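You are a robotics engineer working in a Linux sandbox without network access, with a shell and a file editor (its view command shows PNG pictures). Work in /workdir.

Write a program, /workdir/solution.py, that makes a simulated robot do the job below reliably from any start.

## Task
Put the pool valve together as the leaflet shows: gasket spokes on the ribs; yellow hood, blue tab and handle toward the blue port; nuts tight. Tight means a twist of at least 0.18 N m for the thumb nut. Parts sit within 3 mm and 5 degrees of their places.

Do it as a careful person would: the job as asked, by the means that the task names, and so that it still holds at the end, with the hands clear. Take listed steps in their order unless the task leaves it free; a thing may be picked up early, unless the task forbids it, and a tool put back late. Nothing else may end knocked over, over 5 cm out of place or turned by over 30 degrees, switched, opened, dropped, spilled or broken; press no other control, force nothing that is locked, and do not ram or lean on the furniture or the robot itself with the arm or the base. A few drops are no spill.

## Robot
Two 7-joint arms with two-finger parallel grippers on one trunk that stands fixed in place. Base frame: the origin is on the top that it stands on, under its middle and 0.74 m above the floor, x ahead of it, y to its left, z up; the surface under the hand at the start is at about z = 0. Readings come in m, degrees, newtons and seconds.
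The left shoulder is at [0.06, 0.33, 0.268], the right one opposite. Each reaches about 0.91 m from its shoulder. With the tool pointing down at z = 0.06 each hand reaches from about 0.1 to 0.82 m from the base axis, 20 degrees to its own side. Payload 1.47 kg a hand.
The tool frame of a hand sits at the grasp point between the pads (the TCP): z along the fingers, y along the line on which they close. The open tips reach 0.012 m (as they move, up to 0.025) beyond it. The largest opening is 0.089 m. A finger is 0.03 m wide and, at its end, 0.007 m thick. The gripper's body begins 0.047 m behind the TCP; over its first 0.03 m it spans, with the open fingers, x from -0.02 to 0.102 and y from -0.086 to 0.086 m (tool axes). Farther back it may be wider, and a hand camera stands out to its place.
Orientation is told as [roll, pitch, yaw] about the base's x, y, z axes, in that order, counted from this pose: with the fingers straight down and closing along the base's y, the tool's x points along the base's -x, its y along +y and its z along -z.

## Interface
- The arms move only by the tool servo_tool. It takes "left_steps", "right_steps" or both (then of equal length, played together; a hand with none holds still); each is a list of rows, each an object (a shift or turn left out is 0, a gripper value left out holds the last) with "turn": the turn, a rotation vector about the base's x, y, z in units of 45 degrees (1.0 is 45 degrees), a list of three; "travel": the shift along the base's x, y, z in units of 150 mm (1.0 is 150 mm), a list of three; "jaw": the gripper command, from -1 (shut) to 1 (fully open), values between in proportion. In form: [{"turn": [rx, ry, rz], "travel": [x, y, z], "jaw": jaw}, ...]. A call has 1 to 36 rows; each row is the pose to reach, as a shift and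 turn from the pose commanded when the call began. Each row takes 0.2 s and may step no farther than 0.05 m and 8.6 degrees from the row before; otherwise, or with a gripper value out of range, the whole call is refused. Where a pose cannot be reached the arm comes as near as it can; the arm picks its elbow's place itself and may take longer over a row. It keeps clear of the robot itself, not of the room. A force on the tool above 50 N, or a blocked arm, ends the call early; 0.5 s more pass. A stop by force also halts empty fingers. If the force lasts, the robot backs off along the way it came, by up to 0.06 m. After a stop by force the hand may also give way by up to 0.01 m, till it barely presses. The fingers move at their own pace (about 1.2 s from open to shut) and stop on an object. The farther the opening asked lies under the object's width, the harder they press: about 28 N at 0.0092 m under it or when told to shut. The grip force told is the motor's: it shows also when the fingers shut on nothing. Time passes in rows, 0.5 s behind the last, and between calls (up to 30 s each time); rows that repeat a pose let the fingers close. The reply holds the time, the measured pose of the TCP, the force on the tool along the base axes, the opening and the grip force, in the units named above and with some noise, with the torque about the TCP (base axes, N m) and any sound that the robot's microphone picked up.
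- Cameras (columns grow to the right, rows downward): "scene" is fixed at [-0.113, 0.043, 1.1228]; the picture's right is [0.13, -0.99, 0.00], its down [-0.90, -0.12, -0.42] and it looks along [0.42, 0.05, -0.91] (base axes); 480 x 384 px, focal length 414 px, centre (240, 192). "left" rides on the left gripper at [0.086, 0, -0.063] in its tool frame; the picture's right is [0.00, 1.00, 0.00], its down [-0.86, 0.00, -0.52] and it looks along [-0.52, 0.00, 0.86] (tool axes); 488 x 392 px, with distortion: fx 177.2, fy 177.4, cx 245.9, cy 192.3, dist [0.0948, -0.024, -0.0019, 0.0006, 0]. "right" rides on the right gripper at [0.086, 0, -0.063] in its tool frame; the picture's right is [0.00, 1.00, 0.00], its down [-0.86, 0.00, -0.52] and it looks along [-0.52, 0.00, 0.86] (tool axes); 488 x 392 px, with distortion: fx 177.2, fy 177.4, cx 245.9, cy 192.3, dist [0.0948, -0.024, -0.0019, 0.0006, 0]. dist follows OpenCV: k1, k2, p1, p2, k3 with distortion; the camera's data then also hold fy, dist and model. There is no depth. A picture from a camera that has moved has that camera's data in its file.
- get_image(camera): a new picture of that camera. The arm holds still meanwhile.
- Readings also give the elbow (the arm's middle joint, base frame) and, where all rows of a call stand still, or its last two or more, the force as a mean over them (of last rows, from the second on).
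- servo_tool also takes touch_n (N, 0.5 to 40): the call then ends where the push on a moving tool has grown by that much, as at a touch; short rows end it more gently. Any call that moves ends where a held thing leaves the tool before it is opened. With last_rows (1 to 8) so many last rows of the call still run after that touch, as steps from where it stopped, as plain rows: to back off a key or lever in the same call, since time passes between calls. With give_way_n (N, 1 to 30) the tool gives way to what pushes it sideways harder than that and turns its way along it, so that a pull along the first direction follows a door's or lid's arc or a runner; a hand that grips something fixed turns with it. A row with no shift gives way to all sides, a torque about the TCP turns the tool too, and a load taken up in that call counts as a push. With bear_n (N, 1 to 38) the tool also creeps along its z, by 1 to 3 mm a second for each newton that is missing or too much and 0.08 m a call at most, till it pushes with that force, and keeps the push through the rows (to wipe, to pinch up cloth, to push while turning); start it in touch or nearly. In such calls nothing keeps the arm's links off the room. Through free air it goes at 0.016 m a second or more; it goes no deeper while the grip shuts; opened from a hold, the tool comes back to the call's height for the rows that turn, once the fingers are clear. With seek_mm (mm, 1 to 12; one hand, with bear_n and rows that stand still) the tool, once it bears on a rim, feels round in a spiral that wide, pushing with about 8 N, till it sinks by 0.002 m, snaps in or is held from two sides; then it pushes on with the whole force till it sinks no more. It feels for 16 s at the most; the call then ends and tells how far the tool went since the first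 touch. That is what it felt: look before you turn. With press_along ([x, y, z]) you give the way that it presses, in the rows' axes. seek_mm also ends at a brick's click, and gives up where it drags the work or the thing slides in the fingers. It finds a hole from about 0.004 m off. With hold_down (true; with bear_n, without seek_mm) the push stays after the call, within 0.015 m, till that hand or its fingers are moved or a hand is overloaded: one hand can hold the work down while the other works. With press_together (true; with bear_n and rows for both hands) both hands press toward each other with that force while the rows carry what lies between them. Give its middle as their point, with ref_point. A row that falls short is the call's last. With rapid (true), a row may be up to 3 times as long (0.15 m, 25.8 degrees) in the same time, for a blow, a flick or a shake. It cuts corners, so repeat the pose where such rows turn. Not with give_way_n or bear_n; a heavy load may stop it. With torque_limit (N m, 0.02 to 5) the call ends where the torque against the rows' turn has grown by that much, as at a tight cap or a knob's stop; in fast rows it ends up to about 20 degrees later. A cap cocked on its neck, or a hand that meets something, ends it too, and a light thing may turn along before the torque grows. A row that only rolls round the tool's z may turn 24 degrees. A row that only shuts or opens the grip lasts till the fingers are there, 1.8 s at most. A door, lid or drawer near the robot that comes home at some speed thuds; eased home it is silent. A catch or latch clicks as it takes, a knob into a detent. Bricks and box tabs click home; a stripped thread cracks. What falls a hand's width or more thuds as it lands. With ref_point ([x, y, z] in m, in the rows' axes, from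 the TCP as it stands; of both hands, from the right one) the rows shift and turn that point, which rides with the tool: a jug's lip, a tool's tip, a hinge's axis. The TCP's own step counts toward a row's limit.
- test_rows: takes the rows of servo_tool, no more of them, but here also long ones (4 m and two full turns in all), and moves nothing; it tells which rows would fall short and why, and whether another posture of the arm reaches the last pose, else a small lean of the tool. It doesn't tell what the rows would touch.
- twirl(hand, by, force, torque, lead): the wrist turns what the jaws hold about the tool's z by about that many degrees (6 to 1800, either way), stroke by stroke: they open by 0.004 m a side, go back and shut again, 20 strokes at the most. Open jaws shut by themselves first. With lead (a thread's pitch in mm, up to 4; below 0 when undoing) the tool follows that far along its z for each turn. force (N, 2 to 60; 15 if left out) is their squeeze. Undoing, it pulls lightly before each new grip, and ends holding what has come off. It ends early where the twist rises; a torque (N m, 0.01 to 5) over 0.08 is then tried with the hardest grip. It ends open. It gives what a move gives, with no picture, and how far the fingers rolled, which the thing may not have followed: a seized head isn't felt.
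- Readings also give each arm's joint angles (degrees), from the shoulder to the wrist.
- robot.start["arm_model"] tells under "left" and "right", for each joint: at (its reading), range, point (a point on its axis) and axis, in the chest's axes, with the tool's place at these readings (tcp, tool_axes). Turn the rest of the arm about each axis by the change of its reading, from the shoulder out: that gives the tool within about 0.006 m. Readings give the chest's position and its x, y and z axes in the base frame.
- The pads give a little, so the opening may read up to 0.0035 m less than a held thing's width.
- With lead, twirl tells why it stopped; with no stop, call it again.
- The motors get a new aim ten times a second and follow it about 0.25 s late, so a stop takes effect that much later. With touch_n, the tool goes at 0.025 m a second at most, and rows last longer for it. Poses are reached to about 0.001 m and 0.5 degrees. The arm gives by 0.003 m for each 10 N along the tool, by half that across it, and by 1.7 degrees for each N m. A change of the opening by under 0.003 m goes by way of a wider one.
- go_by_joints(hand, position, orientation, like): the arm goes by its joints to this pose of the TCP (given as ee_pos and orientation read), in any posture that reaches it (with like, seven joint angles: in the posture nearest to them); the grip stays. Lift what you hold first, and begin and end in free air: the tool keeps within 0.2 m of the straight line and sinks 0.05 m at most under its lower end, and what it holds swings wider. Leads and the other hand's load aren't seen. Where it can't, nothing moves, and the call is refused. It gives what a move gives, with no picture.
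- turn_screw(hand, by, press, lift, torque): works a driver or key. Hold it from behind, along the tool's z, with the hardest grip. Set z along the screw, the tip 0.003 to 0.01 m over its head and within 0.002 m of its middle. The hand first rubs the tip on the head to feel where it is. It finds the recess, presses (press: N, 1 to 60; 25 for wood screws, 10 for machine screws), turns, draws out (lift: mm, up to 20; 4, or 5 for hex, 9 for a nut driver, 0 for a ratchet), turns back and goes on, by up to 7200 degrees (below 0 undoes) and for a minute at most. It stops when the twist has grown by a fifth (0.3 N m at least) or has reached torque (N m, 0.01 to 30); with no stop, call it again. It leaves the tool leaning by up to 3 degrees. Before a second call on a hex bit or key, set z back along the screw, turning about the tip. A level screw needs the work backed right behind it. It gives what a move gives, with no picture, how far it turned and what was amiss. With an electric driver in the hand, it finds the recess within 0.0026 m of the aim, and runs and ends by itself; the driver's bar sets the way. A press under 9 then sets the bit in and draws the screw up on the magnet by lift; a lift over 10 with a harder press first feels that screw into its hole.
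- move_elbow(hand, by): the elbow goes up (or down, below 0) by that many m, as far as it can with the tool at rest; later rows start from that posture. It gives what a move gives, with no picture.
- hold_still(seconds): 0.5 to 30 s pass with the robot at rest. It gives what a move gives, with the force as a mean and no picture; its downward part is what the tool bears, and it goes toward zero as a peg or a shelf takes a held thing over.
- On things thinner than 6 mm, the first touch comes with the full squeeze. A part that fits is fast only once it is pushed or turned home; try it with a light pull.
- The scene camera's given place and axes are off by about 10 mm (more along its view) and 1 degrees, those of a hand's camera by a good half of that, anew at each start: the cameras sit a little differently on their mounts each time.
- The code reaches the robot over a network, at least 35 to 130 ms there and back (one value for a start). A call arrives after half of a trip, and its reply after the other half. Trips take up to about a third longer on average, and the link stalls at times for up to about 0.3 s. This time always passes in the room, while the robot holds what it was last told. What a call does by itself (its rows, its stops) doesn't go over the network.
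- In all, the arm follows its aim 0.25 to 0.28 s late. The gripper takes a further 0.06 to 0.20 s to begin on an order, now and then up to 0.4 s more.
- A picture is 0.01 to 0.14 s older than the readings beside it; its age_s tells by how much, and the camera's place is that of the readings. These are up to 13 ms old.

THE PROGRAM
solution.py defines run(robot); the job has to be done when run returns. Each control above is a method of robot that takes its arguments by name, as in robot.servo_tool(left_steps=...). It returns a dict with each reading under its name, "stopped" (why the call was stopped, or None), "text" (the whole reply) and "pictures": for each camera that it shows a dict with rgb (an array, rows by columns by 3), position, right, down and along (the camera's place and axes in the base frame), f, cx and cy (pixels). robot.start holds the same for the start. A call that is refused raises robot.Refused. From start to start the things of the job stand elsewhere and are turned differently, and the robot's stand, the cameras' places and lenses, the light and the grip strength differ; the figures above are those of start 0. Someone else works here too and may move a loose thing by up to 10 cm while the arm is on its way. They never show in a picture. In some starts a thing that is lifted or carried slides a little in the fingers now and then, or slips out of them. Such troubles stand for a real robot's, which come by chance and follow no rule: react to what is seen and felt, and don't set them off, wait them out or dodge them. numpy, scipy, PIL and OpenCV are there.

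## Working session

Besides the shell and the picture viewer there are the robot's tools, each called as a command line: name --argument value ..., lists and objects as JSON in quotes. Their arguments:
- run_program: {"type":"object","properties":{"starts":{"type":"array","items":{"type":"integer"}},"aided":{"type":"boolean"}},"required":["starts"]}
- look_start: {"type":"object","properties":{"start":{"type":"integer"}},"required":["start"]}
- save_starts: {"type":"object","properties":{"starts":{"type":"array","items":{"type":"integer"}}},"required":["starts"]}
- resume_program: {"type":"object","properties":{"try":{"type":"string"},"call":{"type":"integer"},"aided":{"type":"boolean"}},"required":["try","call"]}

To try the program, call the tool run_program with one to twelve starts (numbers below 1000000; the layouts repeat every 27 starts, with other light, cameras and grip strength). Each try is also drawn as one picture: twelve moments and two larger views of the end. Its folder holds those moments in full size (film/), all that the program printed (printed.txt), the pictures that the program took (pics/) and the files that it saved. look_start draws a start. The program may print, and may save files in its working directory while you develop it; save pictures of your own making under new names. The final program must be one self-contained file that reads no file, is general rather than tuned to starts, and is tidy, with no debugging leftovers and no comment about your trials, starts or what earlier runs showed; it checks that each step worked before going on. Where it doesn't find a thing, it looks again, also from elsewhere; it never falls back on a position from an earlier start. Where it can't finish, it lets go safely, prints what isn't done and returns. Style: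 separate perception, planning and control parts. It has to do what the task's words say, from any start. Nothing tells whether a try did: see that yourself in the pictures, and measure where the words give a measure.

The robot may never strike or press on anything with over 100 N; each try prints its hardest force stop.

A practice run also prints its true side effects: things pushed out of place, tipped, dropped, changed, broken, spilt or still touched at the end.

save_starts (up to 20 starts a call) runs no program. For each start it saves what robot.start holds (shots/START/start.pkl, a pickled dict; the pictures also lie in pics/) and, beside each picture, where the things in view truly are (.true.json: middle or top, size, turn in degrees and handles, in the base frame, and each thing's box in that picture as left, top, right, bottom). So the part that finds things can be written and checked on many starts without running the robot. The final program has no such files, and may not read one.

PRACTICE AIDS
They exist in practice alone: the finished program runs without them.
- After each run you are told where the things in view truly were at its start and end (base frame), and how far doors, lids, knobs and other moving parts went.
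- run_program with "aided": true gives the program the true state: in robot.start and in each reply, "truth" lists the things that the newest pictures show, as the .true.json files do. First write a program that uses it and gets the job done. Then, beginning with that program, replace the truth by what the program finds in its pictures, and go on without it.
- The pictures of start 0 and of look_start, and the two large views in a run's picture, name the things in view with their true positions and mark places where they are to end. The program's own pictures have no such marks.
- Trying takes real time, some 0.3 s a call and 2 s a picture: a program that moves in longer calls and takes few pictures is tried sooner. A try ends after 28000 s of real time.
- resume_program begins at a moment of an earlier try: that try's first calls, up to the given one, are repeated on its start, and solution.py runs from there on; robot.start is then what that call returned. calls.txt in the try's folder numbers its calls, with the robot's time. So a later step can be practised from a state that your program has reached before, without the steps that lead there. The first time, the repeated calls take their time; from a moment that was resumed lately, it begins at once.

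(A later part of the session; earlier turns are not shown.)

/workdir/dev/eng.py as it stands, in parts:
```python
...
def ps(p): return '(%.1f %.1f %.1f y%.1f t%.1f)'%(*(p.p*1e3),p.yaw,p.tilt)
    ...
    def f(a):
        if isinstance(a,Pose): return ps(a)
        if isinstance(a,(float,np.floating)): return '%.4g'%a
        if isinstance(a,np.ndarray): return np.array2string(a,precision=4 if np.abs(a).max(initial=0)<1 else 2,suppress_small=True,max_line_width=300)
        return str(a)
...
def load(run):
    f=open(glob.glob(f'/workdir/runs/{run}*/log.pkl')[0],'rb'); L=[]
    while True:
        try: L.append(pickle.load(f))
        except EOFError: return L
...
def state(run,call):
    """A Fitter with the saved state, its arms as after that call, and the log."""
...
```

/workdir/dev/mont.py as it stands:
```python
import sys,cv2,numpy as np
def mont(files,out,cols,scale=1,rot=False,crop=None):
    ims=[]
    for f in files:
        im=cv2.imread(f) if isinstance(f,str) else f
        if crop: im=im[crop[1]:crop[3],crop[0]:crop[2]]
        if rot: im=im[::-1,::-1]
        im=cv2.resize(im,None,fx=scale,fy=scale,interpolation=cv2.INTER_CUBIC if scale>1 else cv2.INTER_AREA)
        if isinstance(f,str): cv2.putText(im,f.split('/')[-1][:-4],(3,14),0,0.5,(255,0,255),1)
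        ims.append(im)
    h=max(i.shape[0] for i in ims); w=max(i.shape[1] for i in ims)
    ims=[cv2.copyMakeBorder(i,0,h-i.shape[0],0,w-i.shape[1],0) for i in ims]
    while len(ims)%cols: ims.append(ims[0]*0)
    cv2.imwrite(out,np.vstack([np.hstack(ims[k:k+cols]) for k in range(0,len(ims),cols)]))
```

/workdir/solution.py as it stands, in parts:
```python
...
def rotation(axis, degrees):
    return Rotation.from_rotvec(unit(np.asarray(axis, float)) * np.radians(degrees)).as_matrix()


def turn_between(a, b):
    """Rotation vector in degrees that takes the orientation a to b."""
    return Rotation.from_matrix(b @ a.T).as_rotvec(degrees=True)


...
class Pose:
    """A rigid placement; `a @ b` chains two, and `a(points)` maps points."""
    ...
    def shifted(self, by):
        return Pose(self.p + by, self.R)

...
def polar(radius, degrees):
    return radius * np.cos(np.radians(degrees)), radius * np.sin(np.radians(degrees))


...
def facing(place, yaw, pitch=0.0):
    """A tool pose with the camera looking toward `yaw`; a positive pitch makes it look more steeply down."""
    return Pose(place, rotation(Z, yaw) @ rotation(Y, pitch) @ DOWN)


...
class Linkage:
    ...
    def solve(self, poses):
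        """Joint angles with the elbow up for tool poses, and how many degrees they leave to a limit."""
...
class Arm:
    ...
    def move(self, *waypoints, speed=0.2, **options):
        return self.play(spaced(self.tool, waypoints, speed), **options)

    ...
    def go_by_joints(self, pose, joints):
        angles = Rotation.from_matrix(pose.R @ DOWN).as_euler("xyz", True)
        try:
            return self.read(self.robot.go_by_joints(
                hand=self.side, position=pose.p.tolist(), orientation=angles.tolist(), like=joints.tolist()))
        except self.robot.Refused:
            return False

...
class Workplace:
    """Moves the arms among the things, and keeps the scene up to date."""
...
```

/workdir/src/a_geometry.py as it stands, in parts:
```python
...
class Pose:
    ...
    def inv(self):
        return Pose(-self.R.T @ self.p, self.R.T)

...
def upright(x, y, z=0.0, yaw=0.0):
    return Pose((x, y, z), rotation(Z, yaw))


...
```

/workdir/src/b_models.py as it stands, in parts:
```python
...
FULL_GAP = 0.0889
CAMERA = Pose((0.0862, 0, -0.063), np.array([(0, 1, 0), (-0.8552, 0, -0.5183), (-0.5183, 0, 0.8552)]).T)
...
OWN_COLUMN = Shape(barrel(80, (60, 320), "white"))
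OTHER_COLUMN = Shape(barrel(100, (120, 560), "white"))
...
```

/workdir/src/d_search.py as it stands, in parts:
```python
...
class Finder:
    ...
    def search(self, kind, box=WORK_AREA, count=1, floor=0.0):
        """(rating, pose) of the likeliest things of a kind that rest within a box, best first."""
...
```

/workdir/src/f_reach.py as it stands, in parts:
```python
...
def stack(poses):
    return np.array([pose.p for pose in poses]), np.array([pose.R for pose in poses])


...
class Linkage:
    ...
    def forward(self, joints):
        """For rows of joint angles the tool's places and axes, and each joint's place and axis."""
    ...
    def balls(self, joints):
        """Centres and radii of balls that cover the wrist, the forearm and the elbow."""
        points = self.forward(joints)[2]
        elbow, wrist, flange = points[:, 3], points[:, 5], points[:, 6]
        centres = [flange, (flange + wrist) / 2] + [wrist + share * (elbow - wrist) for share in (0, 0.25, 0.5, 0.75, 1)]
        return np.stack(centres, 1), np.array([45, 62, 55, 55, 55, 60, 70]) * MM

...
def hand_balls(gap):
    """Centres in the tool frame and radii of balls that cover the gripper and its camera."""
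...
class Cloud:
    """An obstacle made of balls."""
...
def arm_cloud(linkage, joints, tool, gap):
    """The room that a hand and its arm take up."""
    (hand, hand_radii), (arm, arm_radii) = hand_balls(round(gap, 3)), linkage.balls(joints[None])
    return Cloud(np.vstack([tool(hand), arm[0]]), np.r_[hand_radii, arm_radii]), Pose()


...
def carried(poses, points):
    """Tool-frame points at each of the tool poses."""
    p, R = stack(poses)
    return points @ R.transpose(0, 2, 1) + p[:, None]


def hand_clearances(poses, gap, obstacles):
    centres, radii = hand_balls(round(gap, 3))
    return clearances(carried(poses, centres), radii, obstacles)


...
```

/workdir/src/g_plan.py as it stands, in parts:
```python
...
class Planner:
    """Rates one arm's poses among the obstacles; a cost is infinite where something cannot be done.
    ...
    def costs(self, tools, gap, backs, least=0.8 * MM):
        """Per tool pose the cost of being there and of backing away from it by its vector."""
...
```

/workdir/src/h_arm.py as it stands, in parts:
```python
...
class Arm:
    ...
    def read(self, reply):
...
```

```bash
cd /workdir/dev; cat > t57.py <<'EOF'
from eng import *
F,L=state('026_start58',499); sc=F.scene
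l,r=F.arms
for c in (243,348,513):
    for a in F.arms: a.read(L[c][2])
    print(c,[ (a.side,ps(a.tool),a.joints) for a in F.arms])
    for a,b in ((l,r),(r,l)):
        pts=b.linkage.forward(b.joints[None])[2][0]
        if a is l: print(np.round(pts*1e3))
        cl=arm_cloud(a.linkage,a.joints,a.tool,a.gap)[0]
        segs={'base':(pts[0]*(1,1,0),pts[0]),'upper':(pts[1],pts[3]),'fore':(pts[3],pts[5]),'wrist':(pts[5],pts[6]),'hand':(pts[6],b.tool.p)}
        for k,(p,q) in segs.items():
            t=np.clip((cl.centres-p)@(q-p)/((q-p)@(q-p)),0,1); d=np.linalg.norm(cl.centres-(p+t[:,None]*(q-p)),axis=1)
            i=(d-cl.radii).argmin()
            if (d-cl.radii)[i]<0.13: print('   ',a.side,'vs',k,'t=%.2f'%t[i],'ball',i,np.round(a.tool.inv(cl.centres[i])*1e3),'r',cl.radii[i],'axis dist %.0f'%(d[i]*1e3),'at',np.round(cl.centres[i]*1e3))
EOF
OPENBLAS_NUM_THREADS=1 python3 t57.py
```

```text
243 [('left', '(322.9 -189.9 216.2 y-60.0 t172.3)', array([56.3, 29.9,  9.5, 77.4, -4.7, 80.8,  6. ])), ('right', '(452.4 -248.0 299.7 y12.0 t175.2)', array([ 13.9, -19. ,  -1.8, 125.5,  -0.6,  68.7,   0.3]))]
[[  60. -330.  268.]
 [  60. -330.  268.]
 [ -33. -353.  545.]
 [  16. -343.  562.]
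 [ 358. -269.  539.]
 [ 358. -269.  539.]
 [ 440. -251.  449.]]
    left vs fore t=0.94 ball 115 [ -75.   -8. -246.] r 0.055 axis dist 144 at [ 307. -151.  471.]
    left vs wrist t=0.62 ball 114 [ -37.   -4. -198.] r 0.062 axis dist 135 at [ 320. -180.  417.]
    left vs hand t=0.31 ball 109 [   0.   -0. -180.] r 0.048 axis dist 117 at [ 334. -212.  395.]
    right vs fore t=1.00 ball 114 [ -38.    0. -198.] r 0.062 axis dist 144 at [ 399. -260.  494.]
    right vs wrist t=1.00 ball 112 [ -35.    0. -100.] r 0.026000000000000002 axis dist 97 at [ 410. -257.  396.]
    right vs hand t=0.00 ball 112 [ -35.    0. -100.] r 0.026000000000000002 axis dist 97 at [ 410. -257.  396.]
348 [('left', '(398.5 -130.3 124.0 y-83.5 t179.7)', array([ 36.3,  26.9,  20.3, 100.5, -11.4,  54.7, -22.3])), ('right', '(451.0 -246.8 298.8 y12.1 t174.8)', array([ 22.4, -19.8,  -8.9, 126.2,  -3.5,  68.3,   2.9]))]
[[  60. -330.  268.]
 [  60. -330.  268.]
 [ -32. -368.  544.]
 [  16. -357.  561.]
 [ 356. -271.  538.]
 [ 356. -271.  538.]
 [ 438. -250.  448.]]
    left vs hand t=0.95 ball 109 [   0.   -0. -180.] r 0.048 axis dist 127 at [ 398. -131.  304.]
    right vs fore t=1.00 ball 49 [  0. -70. -48.] r 0.01 axis dist 137 at [ 432. -179.  347.]
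    right vs wrist t=1.00 ball 40 [ -9. -56.   4.] r 0.0 axis dist 73 at [ 431. -193.  294.]
    right vs hand t=0.00 ball 40 [ -9. -56.   4.] r 0.0 axis dist 73 at [ 431. -193.  294.]
513 [('left', '(365.9 585.1 301.2 y39.9 t175.0)', array([-36.2, -19.7,  -3.1, 125.9,  -1.3,  68.8,   1.2])), ('right', '(220.9 232.8 213.2 y-9.5 t146.2)', array([ 36.7,   8.7,  39. , 122.8, -42.5,  23. , 114.6]))]
[[  60. -330.  268.]
 [  60. -330.  268.]
 [  96. -304.  558.]
 [ 108. -253.  552.]
 [ 173.   54.  394.]
 [ 173.   54.  394.]
 [ 173.  164.  338.]]
```

```bash
cd /workdir/dev; sed -i 's/<0.13:/<0.2:/; s/for c in (243,348,513)/for c in (513,)/' t57.py; cat >> t57.py <<'EOF'
print(r.tool.R, r.tool(CAMERA.p), L[513][1], L[513][2]['text'])
print(l.linkage.forward(l.joints[None])[2][0]*1e3)
EOF
OPENBLAS_NUM_THREADS=1 python3 t57.py; grep -n "def yaw" -A6 ../src/a_geometry.py
```

```text
513 [('left', '(365.9 585.1 301.2 y39.9 t175.0)', array([-36.2, -19.7,  -3.1, 125.9,  -1.3,  68.8,   1.2])), ('right', '(220.9 232.8 213.2 y-9.5 t146.2)', array([ 36.7,   8.7,  39. , 122.8, -42.5,  23. , 114.6]))]
[[  60. -330.  268.]
 [  60. -330.  268.]
 [  96. -304.  558.]
 [ 108. -253.  552.]
 [ 173.   54.  394.]
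 [ 173.   54.  394.]
 [ 173.  164.  338.]]
    right vs base t=1.00 ball 112 [ -35.    0. -100.] r 0.026000000000000002 axis dist 169 at [156. 192. 287.]
    right vs upper t=0.06 ball 112 [ -35.    0. -100.] r 0.026000000000000002 axis dist 168 at [156. 192. 287.]
[[ 0.95 -0.01  0.31]
 [-0.16 -0.87  0.46]
 [ 0.27 -0.49 -0.83]] [0.28 0.19 0.29] {'right_steps': [{'travel': [-0.03979652057379972, 0.03625377082000873, -0.20809148940060845], 'turn': [0.01838677833541525, 0.007584996347422835, 0.019174806915591945], 'jaw': -1.0}]} clock: 1006.6
left_ee_pos: [0.3659, 0.5851, 0.3012]
left_orientation: [-0.1, 5.0, -140.1]
left_contact_force: [0.0, -0.2, -0.5]
left_torque: [0.02, -0.03, 0.01]
left_finger_gap: 0.0352
left_gripper_force: 0.1
left_joint angles: [-36.2, -19.7, -3.1, 125.9, -1.3, 68.8, 1.2]
left_elbow: [0.0166, 0.306, 0.5618]
right_ee_pos: [0.2209, 0.2328, 0.2132]
right_orientation: [-30.4, 15.6, 170.5]
right_contact_force: [-0.4, 1.3, -0.1]
right_torque: [0.02, 0.01, 0.0]
right_finger_gap: 0.0153
right_gripper_force: 27.3
right_joint angles: [36.7, 8.7, 39.0, 122.8, -42.5, 23.0, 114.6]
right_elbow: [0.1067, -0.2532, 0.5522]
right hand out of reach, approached as far as the arm can: row 1 (row 1: the arm would meet the other arm; short by 0.031 m and 1.0 degrees)
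right joints allow a turn about the tool's z of: [0.0, -50.0]
chest position: [0.0001, -0.0002, 0.268]
chest axes: [[1.0, 0.0, 0.0], [0.0, 1.0, 0.0], [0.0, 0.0, 1.0]]
stops so far: 1, the hardest at 52 N
[[ 60.1  329.8  268.  ]
 [ 60.1  329.8  268.  ]
 [-19.58 271.47 543.88]
 [ 18.56 302.94 561.51]
 [290.79 523.73 540.26]
 [290.79 523.73 540.26]
 [356.16 576.68 450.21]]
60:    def yaw(self):
61-        return np.degrees(np.arctan2(self.R[1, 0], self.R[0, 0]))
62-
63-    @property
64-    def tilt(self):
65-        return angle_between(self.R[:, 2], Z)
66-
```

```bash
cd /workdir/dev; cat build.py; cat > x_guard.py <<'EOF'

def run(robot):
    W = Workplace(robot); l, r = W.arms; out = []
    def go(a, pose):
        a.move(a.tool.shifted(Z * max(0, 0.36 - a.tool.p[2])))
        print(a.side, a.go_by_joints(pose, a.linkage.solve([pose])[0][0]), a.joints, a.linkage.solve([pose])[0][0].round(), a.text[-200:])
    go(l, facing((*(l.linkage.shoulder[:2] + polar(0.34, 30)), 0.5), 210, 5))
    go(r, facing((0.38, -0.05, 0.33), 220))
    rng = np.random.default_rng(0)
    for n in range(1000):
        own = n % 4 == 3
        base = (r if own else l).linkage.shoulder * (1, 1, 0)
        z = rng.choice([0.03, 0.12, 0.16, 0.2, 0.26]); head = rng.uniform(-20, 90) if own else rng.uniform(-75, 10)
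        lean = rng.choice([0, 0, 20, 35, 45]); R = rotation(np.array([*polar(1, rng.uniform(0, 360)), 0]), lean) @ facing((0, 0, 0), rng.uniform(0, 360)).R
        line = [Pose(base + (*polar(d, head), z), R) for d in np.arange(0.32, 0.07, -0.008)]
        j, room = r.linkage.solve(line)
        if room[0] < 5: continue
        p, Rs = r.linkage.forward(r.joints + np.linspace(0, 1, 5)[1:4, None] * (j[0] - r.joints))[:2]
        poses = [Pose(a, b) for a, b in zip(p, Rs)] + line
        rows = [{"travel": ((q.p - r.tool.p) / 0.15).tolist(), "turn": (turn_between(r.tool.R, q.R) / 45).tolist()} for q in poses]
        try: text = robot.test_rows(right_steps=rows)["text"]
        except robot.Refused as e: text = 'REFUSED ' + str(e)
        out.append((own, [(q.p, q.R) for q in poses], text))
    pickle.dump((out, l.joints, r.joints), open('guard.pkl', 'wb'))
EOF
cd ..; python3 dev/build.py dev/x_guard.py; tail -5 solution.py
```

```text
import glob,sys,re
src=''.join(open(f).read()+'\n' for f in sorted(glob.glob('/workdir/src/[a-z]_*.py')))
if 'final' in sys.argv:
    import ast
    lines=src.split('\n'); drop=set()
    for n in ast.walk(ast.parse(src)):
        if isinstance(n,ast.Expr) and isinstance(n.value,ast.Call) and getattr(n.value.func,'id','')=='note': drop|=set(range(n.lineno-1,n.end_lineno))
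    src='\n'.join(l for i,l in enumerate(lines) if i not in drop).rstrip()+'\n'
else:
    for extra in sys.argv[1:]:
        if extra.startswith('resume='):
            run,call=extra[7:].split(':'); src+='RESUME=%r\n'%glob.glob(f'/workdir/runs/{run}*/state_{call}.pkl')[0]
        elif extra=='noscrew': src+='SKIP_SCREW=True\n'
        elif extra.startswith('cap='): src+='CAP=%s\n'%extra[4:]
        elif extra.startswith('stop='): src+='STOP_AT=%s\n'%extra[5:]
        else: src+=open(extra).read()
    src+=open('/workdir/dev/devtail.py').read()
compile(src,'solution.py','exec'); open('/workdir/solution.py','w').write(src); print(len(src.split('\n')),'lines')
2263 lines
    def _init2(F, robot):
        robot.start = dict(robot.start); robot.start.setdefault('arm_model', pickle.load(open(RESUME, 'rb'))['model'])
        robot._n = int(RESUME.split('_')[-1][:-4])
        _init(F, robot); _load_state(F, RESUME)
    Fitter.__init__ = _init2; Workplace.survey = lambda s: None
```

run_program --starts '[58]' --aided true

```text
start 58: the program ran to its end; ended at 103 s after 784 calls; force stops 0; side effects: none; picture: runs/027_start58/film.png
truly, at the start (base frame, m): spoked gasket middle [0.524, 0.625, 0.004], turned -18.0 degrees; valve rotor middle [0.392, 0.405, 0.053], turned 172.0 degrees; thrust washer middle [0.399, 0.53, 0.003], turned -70.0 degrees; valve spring middle [0.091, 0.43, 0.012], turned -18.0 degrees; valve cover middle [0.185, -0.007, 0.021], turned -63.0 degrees; valve handle middle [0.472, 0.216, 0.013], turned 108.0 degrees; handle pin middle [0.37, -0.038, 0.018], turned -120.0 degrees; thumb nut middle [0.29, -0.267, 0.009], turned -41.0 degrees; thumb nut middle [0.144, -0.192, 0.009], turned 107.0 degrees; thumb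 nut middle [0.32, -0.188, 0.009], turned 40.0 degrees; thumb nut middle [0.248, -0.168, 0.009], turned 127.0 degrees; handle rest middle [0.43, 0.076, 0.017], turned -90.0 degrees; pin holder middle [0.37, -0.038, 0.009], turned -120.0 degrees; leaflet middle [0.606, 0.254, 0.133], turned -84.0 degrees; gasket rest middle [0.29, 0.46, 0.006], turned -90.0 degrees; rotor rest middle [0.29, 0.61, 0.011], turned -90.0 degrees
truly, at the end (base frame, m): spoked gasket middle [0.524, 0.625, 0.004], turned -18.0 degrees; valve rotor middle [0.392, 0.405, 0.053], turned 172.0 degrees; thrust washer middle [0.399, 0.53, 0.003], turned -70.0 degrees; valve spring middle [0.091, 0.43, 0.012], turned -18.0 degrees; valve cover middle [0.185, -0.007, 0.021], turned -63.0 degrees; valve handle middle [0.472, 0.216, 0.013], turned 108.0 degrees; handle pin middle [0.37, -0.038, 0.018], turned -120.0 degrees; thumb nut middle [0.29, -0.267, 0.009], turned -41.0 degrees; thumb nut middle [0.144, -0.192, 0.009], turned 107.0 degrees; thumb nut middle [0.32, -0.188, 0.009], turned 40.0 degrees; thumb nut middle [0.248, -0.168, 0.009], turned 127.0 degrees; pin holder middle [0.37, -0.038, 0.009], turned -120.0 degrees; handle rest middle [0.43, 0.076, 0.017], turned -90.0 degrees; leaflet middle [0.606, 0.254, 0.133], turned -84.0 degrees
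left True [-28.4 -21.5  -0.9  93.5  -0.6 103.1   0.5] [-30. -22.  -0.  94.   0. 103.   0.] oint angles: [34.5, 11.5, 8.0, 88.6, -1.6, 80.0, -137.5]
right_elbow: [0.1475, -0.2626, 0.5455]
chest position: [0.0001, -0.0002, 0.268]
chest axes: [[1.0, 0.0, 0.0], [0.0, 1.0, 0.0], [0.0, 0.0, 1.0]]
right True [ 39.  -10.4   2.  111.3   0.3  79.1   1. ] [ 41. -10.  -0. 111.  -0.  79.   1.] _joint angles: [39.0, -10.4, 2.0, 111.3, 0.3, 79.1, 1.0]
right_elbow: [0.0587, -0.3298, 0.5636]
chest position: [0.0001, -0.0002, 0.268]
chest axes: [[1.0, 0.0, 0.0], [0.0, 1.0, 0.0], [0.0, 0.0, 1.0]]
END clock 9 real 973
```

```bash
cd /workdir/dev; cat > t58.py <<'EOF'
from eng import *
import re,collections
out,lj,rj=pickle.load(open('/workdir/runs/027_start58/guard.pkl','rb'))
F,L=state('026_start58',499); l,r=F.arms
print(len(out)); print(out[0][2]); print(out[1][2])
C=collections.Counter()
for own,poses,text in out:
    m=re.search(r'\(row (\d+): ([^;)]*)',text)
    C[own,m[2] if m else text[:40]]+=1
for k,v in C.most_common(): print(k,v)
EOF
OPENBLAS_NUM_THREADS=1 python3 t58.py | cut -c1-700
```

```text
780
right hand would fall short: row 23, 24, 25, 26, 27, 28, 29, 30, 31, 32, 33, 34, 35 (row 23: the arm would meet the other arm; short by 0.01 m and 0.0 degrees; no clear posture reaches the last pose from here)
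right hand would fall short: row 19, 20, 21, 22, 23, 24, 25, 26, 27, 28, 29, 30, 31, 32, 33, 34, 35 (row 19: the arm would meet the other arm; short by 0.005 m and 0.0 degrees; no clear posture reaches the last pose from here)
(False, 'the arm would meet the other arm') 469
(True, "the arm would meet the robot's body") 197
(False, "the arm would meet the robot's body") 76
(False, 'the arm is stretched') 14
(True, 'joint 2, 4 at its end (1 is at the shoulder') 9
(True, 'joint 4 at its end (1 is at the shoulder') 8
(True, 'joint 2, 7 at its end (1 is at the shoulder') 3
(False, 'joint 7 at its end (1 is at the shoulder') 2
(True, 'joint 4, 7 at its end (1 is at the shoulder') 1
(True, 'joint 2, 4, 7 at its end (1 is at the shoulder') 1
```

```bash
cd /workdir/dev; cat > t58.py <<'EOF'
from eng import *
import re,collections
from scipy.optimize import least_squares
out,lj,rj=pickle.load(open('/workdir/runs/027_start58/guard.pkl','rb'))
F,L=state('026_start58',499); l,r=F.arms
D={}
for own,poses,text in out:
    m=re.search(r'\(row (\d+): ([^;)]*)',text)
    if not m or 'meet' not in m[2]: continue
    k=int(m[1])-1
    if k<=3: continue
    a,b=Pose(*poses[k-1]),Pose(*poses[k])
    D.setdefault((own,m[2][-8:]),[]).append(Pose((a.p+b.p)/2,a.R))
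pickle.dump({k:[(p.p,p.R) for p in v] for k,v in D.items()},open('guardb.pkl','wb'))
import matplotlib; matplotlib.use('Agg'); import matplotlib.pyplot as plt
fig,ax=plt.subplots(3,3,figsize=(16,13))
for row,(key,P) in enumerate(D.items()):
    base=(r if key[0] else l).linkage.shoulder[:2]
    p,R=stack(P); d=p[:,:2]-base; dist=np.linalg.norm(d,axis=1); u=-d/dist[:,None]
    ang=np.degrees(np.arctan2((u*R[:,:2,1]).sum(1),(u*R[:,:2,0]).sum(1))); up=-R[:,2,2]>0.99
    ax[row,0].scatter(ang[up],dist[up],c=p[up,2]); ax[row,0].set_title(str(key)+' upright: TCP dist vs angle of base in tool frame')
    ax[row,1].scatter(p[:,0],p[:,1],c=p[:,2]); ax[row,1].axis('equal')
    cl=np.array([hand_clearances([q],FULL_GAP,[(Cloud(np.array([(*base,z) for z in np.arange(0,0.33,0.01)]),np.full(33,0.1)),Pose())])[0] for q in P])+0.1
    ax[row,2].scatter(-(R[:,:2,2]*u).sum(1),cl,c=p[:,2]); ax[row,2].set_title('my hand to axis vs lean toward base')
plt.tight_layout(); plt.savefig('/workdir/pics/guard.png',dpi=80)
EOF
OPENBLAS_NUM_THREADS=1 python3 t58.py
```

```text
Traceback (most recent call last):
  File "/workdir/dev/t58.py", line 15, in <module>
    import matplotlib; matplotlib.use('Agg'); import matplotlib.pyplot as plt
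    ^^^^^^^^^^^^^^^^^
ModuleNotFoundError: No module named 'matplotlib'
```

```bash
cd /workdir/dev; cat > t59.py <<'EOF'
from eng import *
from scipy.optimize import least_squares
F,L=state('026_start58',499); l,r=F.arms
D={k:[Pose(*p) for p in v] for k,v in pickle.load(open('guardb.pkl','rb')).items()}
for key,P in D.items():
    base=(r if key[0] else l).linkage.shoulder[:2]
    p,R=stack(P); d=p[:,:2]-base; dist=np.linalg.norm(d,axis=1); u=-d/dist[:,None]
    ang=np.degrees(np.arctan2((u*R[:,:2,1]).sum(1),(u*R[:,:2,0]).sum(1))); up=-R[:,2,2]>0.99
    print(key,len(P))
    for z in (0.03,0.12,0.16,0.2,0.26):
        s=np.flatnonzero(up&(abs(p[:,2]-z)<0.005)); s=s[np.argsort(ang[s])]
        print(' z',z,' '.join('%.0f:%.0f(%.0f)'%(ang[i],dist[i]*1e3,np.degrees(np.arctan2(d[i,1],d[i,0]))) for i in s))
EOF
OPENBLAS_NUM_THREADS=1 python3 t59.py
```

```text
(False, 'ther arm') 465
 z 0.03 -177:172(-63) -165:140(-2) -159:140(-10) -137:164(-42) -136:132(-6) -123:172(-61) -110:172(-50) -105:172(-55) -89:164(-41) -73:156(-29) -68:156(-24) -66:172(-75) -61:156(-9) -61:156(-12) -53:172(-52) -43:140(-20) -41:172(-58) -14:172(-49) 26:172(-73) 31:148(-11) 40:180(-66) 49:132(-16) 56:156(-35) 60:156(-38) 67:172(-50) 87:180(-12) 90:172(-4) 122:164(-40) 124:140(-10) 128:164(-46) 128:164(-34) 133:148(-27) 153:140(-19) 154:148(-22) 161:148(-23) 168:172(-75) 169:164(-41) 170:164(-43) 176:172(-60)
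 z 0.12 -174:164(-32) -169:172(-32) -167:172(-34) -161:180(-45) -159:164(-28) -145:180(-45) -129:180(-59) -126:180(-65) -121:140(-14) -112:140(-9) -90:188(-73) -70:172(-35) -67:188(-72) -65:172(-36) -57:164(-27) -56:180(-60) -37:180(-59) -9:196(-72) -7:196(-72) 24:148(-12) 32:172(-57) 34:140(-8) 52:156(-26) 59:148(-27) 60:180(-59) 61:180(-67) 107:140(-13) 144:140(-14) 145:156(-26) 150:148(-22) 150:164(-32) 151:180(-55) 157:164(-36) 158:156(-29) 179:180(-47)
 z 0.16 -179:188(-55) -174:188(-50) -168:180(-34) -156:188(-51) -143:148(-14) -138:140(-9) -113:140(-14) -105:140(-5) -105:140(-15) -79:188(-28) -77:188(-25) -71:156(-5) -69:196(-33) -66:204(-44) -65:196(-40) -63:188(-64) -53:188(-52) -51:180(-27) -49:188(-64) -48:180(-35) -29:188(-49) -26:156(-25) -24:180(-41) -21:188(-40) 13:220(-24) 15:220(-75) 18:212(-19) 24:228(-34) 30:228(-38) 36:188(-63) 37:212(-25) 57:188(-54) 63:196(-65) 67:188(-52) 119:196(-44) 124:188(-30) 127:172(-19) 129:188(-42) 132:180(-44) 157:180(-43) 177:196(-63) 180:196(-68)
 z 0.2 -178:164(-28) -175:188(-48) -144:188(-54) -141:188(-46) -139:188(-73) -137:180(-75) -120:132(-10) -119:172(-38) -110:148(-14) -108:196(-45) -107:212(-52) -94:220(-51) -92:172(-15) -85:220(-43) -84:204(-35) -40:172(-17) -31:164(-21) -30:180(-48) -23:156(-15) -9:244(-60) -1:196(-12) 6:244(-62) 21:244(-54) 24:220(-25) 46:204(-35) 46:204(-36) 64:164(-25) 77:212(-53) 77:220(-61) 92:212(-41) 106:212(-71) 110:220(-56) 131:188(-29) 141:172(-20) 143:172(-45) 146:180(-49) 154:156(-26) 173:196(-54) 177:164(-28) 179:196(-59) 179:188(-42)
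 z 0.26 -164:188(-59) -151:132(-22) -147:172(-43) -147:188(-71) -142:164(-39) -142:188(-74) -135:180(-54) -131:180(-50) -117:180(-52) -113:188(-54) -106:212(-59) -97:164(-30) -87:148(-11) -77:228(-65) -76:148(-12) -61:156(-11) -56:204(-50) -53:196(-67) -49:196(-51) -36:164(-20) -30:180(-55) -3:156(-18) 4:196(-29) 11:236(-55) 12:220(-43) 15:236(-55) 22:220(-43) 31:204(-26) 33:220(-62) 33:180(-15) 35:180(-17) 49:196(-40) 59:172(-29) 65:172(-43) 87:228(-72) 91:204(-43) 99:172(-27) 101:220(-55) 104:148(-15) 125:164(-14) 128:196(-69) 131:172(-22) 140:180(-30) 156:140(-13) 158:164(-40) 162:196(-72) 167:188(-57) 175:156(-39)
(True, "t's body") 190
 z 0.03 -178:180(63) -153:180(66) -74:180(63) 64:188(42) 82:180(19) 92:180(10) 105:188(58) 109:188(82)
 z 0.12 -172:124(-16) -126:124(71) -110:148(18) -79:148(37) -73:156(69) -39:124(31) -36:212(87) -33:140(52) -28:156(66) -24:188(72) -23:164(49) 19:172(49) 32:132(-14) 59:132(74) 66:140(-2) 87:156(-18) 97:156(81) 117:132(42) 167:124(-14) 171:124(69) 171:124(-12)
 z 0.16 -167:124(31) -166:124(48) -162:124(78) -147:124(21) -140:124(12) -122:132(77) -113:132(-4) -111:140(46) -101:140(70) -83:148(5) -45:124(62) -40:132(-10) -27:148(25) 10:180(-2) 40:132(14) 55:124(70) 58:124(-7) 61:124(8) 101:140(-9) 105:140(-19) 131:116(39) 136:116(1) 155:124(16) 155:124(24) 156:124(20)
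 z 0.2 -169:124(41) -158:124(69) -90:148(79) -68:140(0) -50:132(61) -34:220(89) 34:148(87) 75:140(7) 93:156(18) 128:132(1) 129:124(73) 139:108(26) 146:124(78) 148:108(45) 174:124(16)
 z 0.26 -157:84(-15) -109:116(57) -98:132(27) -97:132(16) -90:132(75) -64:116(7) -62:124(59) -61:116(-13) -55:108(13) -45:116(80) -33:108(11) -19:92(21) -17:124(71) 46:108(81) 57:108(1) 78:132(-15) 113:116(-9) 116:124(28) 169:84(32) 172:84(49)
(False, "t's body") 69
 z 0.03 -129:140(-3) -118:148(-10) -88:164(-20) -15:180(-2) -12:180(-7) -8:180(-10) -4:172(-39) 1:180(-13) 8:172(-34) 9:180(-15) 114:156(-3) 114:156(-9)
 z 0.12 56:220(-10) 82:204(-37)
 z 0.16 80:236(-40)
 z 0.2 92:220(-47) 122:212(-73)
 z 0.26 84:180(-34)
```

```bash
cd /workdir/dev; cat > t60.py <<'EOF'
from eng import *
from scipy.optimize import least_squares
F,L=state('026_start58',499); l,r=F.arms
out,lj,rj=pickle.load(open('/workdir/runs/027_start58/guard.pkl','rb'))
D={k:[Pose(*p) for p in v] for k,v in pickle.load(open('guardb.pkl','rb')).items()}
P=D[False,'ther arm']; J,room=r.linkage.solve(P)
hc,hr=hand_balls(0.089); C=carried(P,hc); ac,ar=r.linkage.balls(J); C=np.concatenate([C,ac],1); Rr=np.r_[hr,ar]
pts,axes=l.linkage.forward(lj[None])[2:]; sh=pts[0,0]; ax=axes[0,1]*-np.sign(axes[0,1,1]); print(ax)
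def seg(C,a,b):
    t=np.clip((C-a)@(b-a)/((b-a)@(b-a)),0,1); return np.linalg.norm(C-(a+t[...,None]*(b-a)),axis=-1)
def model(x):
    d1=(seg(C,sh+x[2]*Z,sh+x[0]*ax+x[2]*Z)-Rr).min(1)-x[1]
    d2=(seg(C,sh*(1,1,0),sh+0.05*Z)-Rr).min(1)-x[3]
    return np.minimum(d1,d2)
s=least_squares(model,[0.06,0.07,0,0.075],loss='soft_l1',f_scale=0.005); print(s.x*1e3,np.percentile(model(s.x)*1e3,[0,1,5,25,50,75,95,99,100]))
res=model(s.x)
for i in np.argsort(-res)[:12]: print('%.0f'%(res[i]*1e3),ps(P[i]),J[i].round(),room[i].round())
# own
for key in ((True,"t's body"),(False,"t's body")):
    P=D[key]; obs=[(OWN_COLUMN,upright(*r.linkage.shoulder[:2])),(OTHER_COLUMN,upright(*l.linkage.shoulder[:2]))]+F.scene.fixtures
    Pl=Planner(r.linkage,obs,F.scene.table,[]); c=Pl.costs(P,FULL_GAP,0*Z); J,room=r.linkage.solve(P)
    print(key,len(P),'finite',np.isfinite(c).sum())
    for i in np.argsort(c)[:25]:
        if np.isfinite(c[i]): print('   %.1f'%c[i],ps(P[i]),J[i].round(),'%.0f'%(1e3*hand_clearances([P[i]],FULL_GAP,obs)[0]))
EOF
OPENBLAS_NUM_THREADS=1 python3 t60.py
```

```text
[ 0.48 -0.88 -0.  ]
[84.78 56.27 -0.17 68.29] [-33.71 -26.23 -17.47  -5.65   0.02   6.84  18.28  32.33  41.89]
42 (130.1 79.4 260.0 y35.5 t145.0) [ 94.  10.  -0. 101. -21.  97.  62.] 80.0
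40 (120.2 143.2 260.0 y-90.6 t180.0) [ 83.   0.  -0. 111.  -0.  68. 173.] 2.0
39 (314.3 244.9 30.0 y96.1 t145.0) [ 79.  39.  -9. 103. -54.  30.  25.] 78.0
35 (146.4 34.1 30.0 y-6.7 t145.0) [ 84.  27.  -1. 118. -12.  70. 102.] 63.0
32 (237.9 78.3 30.0 y13.9 t145.0) [ 81.  30.  -3. 113. -29.  63.  89.] 68.0
32 (135.4 80.9 30.0 y129.4 t160.0) [ 85.  22.  -1. 123. -11.  54. -36.] 58.0
32 (311.5 347.4 260.0 y-46.0 t135.0) [ 83.  35.  -6.  76. -45.  54. 139.] 36.0
31 (155.6 167.9 260.0 y-43.8 t180.0) [ 79.   6.  -0. 104.  -0.  70. 123.] 52.0
30 (161.8 171.7 260.0 y-70.0 t180.0) [ 79.   7.  -0. 103.  -0.  70. 149.] 26.0
28 (298.1 225.1 260.0 y150.2 t135.0) [ 85.  43.  -4.  58. -37.  99. -67.] 61.0
26 (261.9 118.8 30.0 y-26.5 t135.0) [ 87.  32.  -5. 114. -50.  59. 144.] 31.0
26 (235.5 67.0 120.0 y103.9 t145.0) [ 79.  22.  -1. 109. -22.  79. -19.] 72.0
(True, "t's body") 190 finite 5
   1.0 (63.5 -110.2 200.0 y-125.3 t180.0) [  89.  -54.   -0.  162.    0.   71. -146.] 30
   1.2 (147.7 -172.9 200.0 y-140.9 t160.0) [  68.  -42.    1.  155.   -6.   86. -151.] 28
   1.3 (70.4 -118.5 120.0 y-129.0 t180.0) [  87.  -50.   -0.  174.    0.   55. -144.] 23
   1.9 (116.9 -151.0 120.0 y-131.3 t180.0) [  72.  -60.   -0.  178.    0.   62. -156.] 14
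   3.6 (131.4 -219.1 30.0 y169.4 t135.0) [  20.   -5.   -1.  169.   28.   59. -173.] 4
(False, "t's body") 69 finite 17
   0.6 (210.9 108.3 30.0 y-117.0 t160.0) [  79.   17.   -4.  135.  -42.   26. -128.] 40
   0.7 (242.2 179.6 160.0 y-139.5 t180.0) [  70.   17.   -0.  106.   -0.   56. -150.] 40
   1.2 (211.3 170.0 200.0 y-135.0 t180.0) [  73.   11.   -0.  108.   -0.   61. -152.] 40
   1.3 (276.9 292.6 120.0 y-133.3 t180.0) [  71.   44.   -0.   72.   -0.   65. -156.] 40
   1.6 (223.2 207.2 120.0 y-134.9 t180.0) [  73.   24.   -0.  104.   -0.   52. -152.] 25
   1.7 (122.7 127.2 200.0 y-131.0 t180.0) [  82.    0.   -0.  121.   -0.   58. -147.] 35
   1.9 (191.2 314.6 30.0 y-62.5 t145.0) [66. 43. 10. 98. 51. 29. 89.] 16
   2.1 (279.0 204.9 160.0 y-124.0 t160.0) [  76.   27.   -2.   94.  -21.   65. -151.] 40
   2.4 (178.1 107.1 200.0 y-123.2 t160.0) [  82.    9.   -0.  110.  -15.   76. -151.] 40
   2.5 (285.6 260.2 30.0 y-133.0 t145.0) [ 83.  38. -17. 109. -63.   9. -93.] 40
   3.3 (128.9 207.9 30.0 y42.6 t160.0) [ 73.  33.   4. 108.  25.  46.  17.] 2
   3.5 (233.8 282.7 30.0 y173.5 t180.0) [ 74.  46.  -0.  83.  -0.  51. -99.] 2
   3.5 (238.8 308.3 30.0 y161.2 t180.0) [ 74.  51.  -0.  73.  -0.  55. -87.] 3
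   3.6 (240.0 322.5 30.0 y162.6 t180.0) [ 75.  55.  -0.  67.  -0.  58. -88.] 4
   3.6 (237.2 297.8 30.0 y161.3 t180.0) [ 74.  49.  -0.  78.  -0.  53. -87.] 2
   3.7 (235.5 289.2 30.0 y168.5 t180.0) [ 74.  47.  -0.  81.  -0.  52. -94.] 1
   3.8 (332.3 203.7 260.0 y-109.8 t135.0) [  82.   27.   -4.   85.  -44.   79. -159.] 26
```

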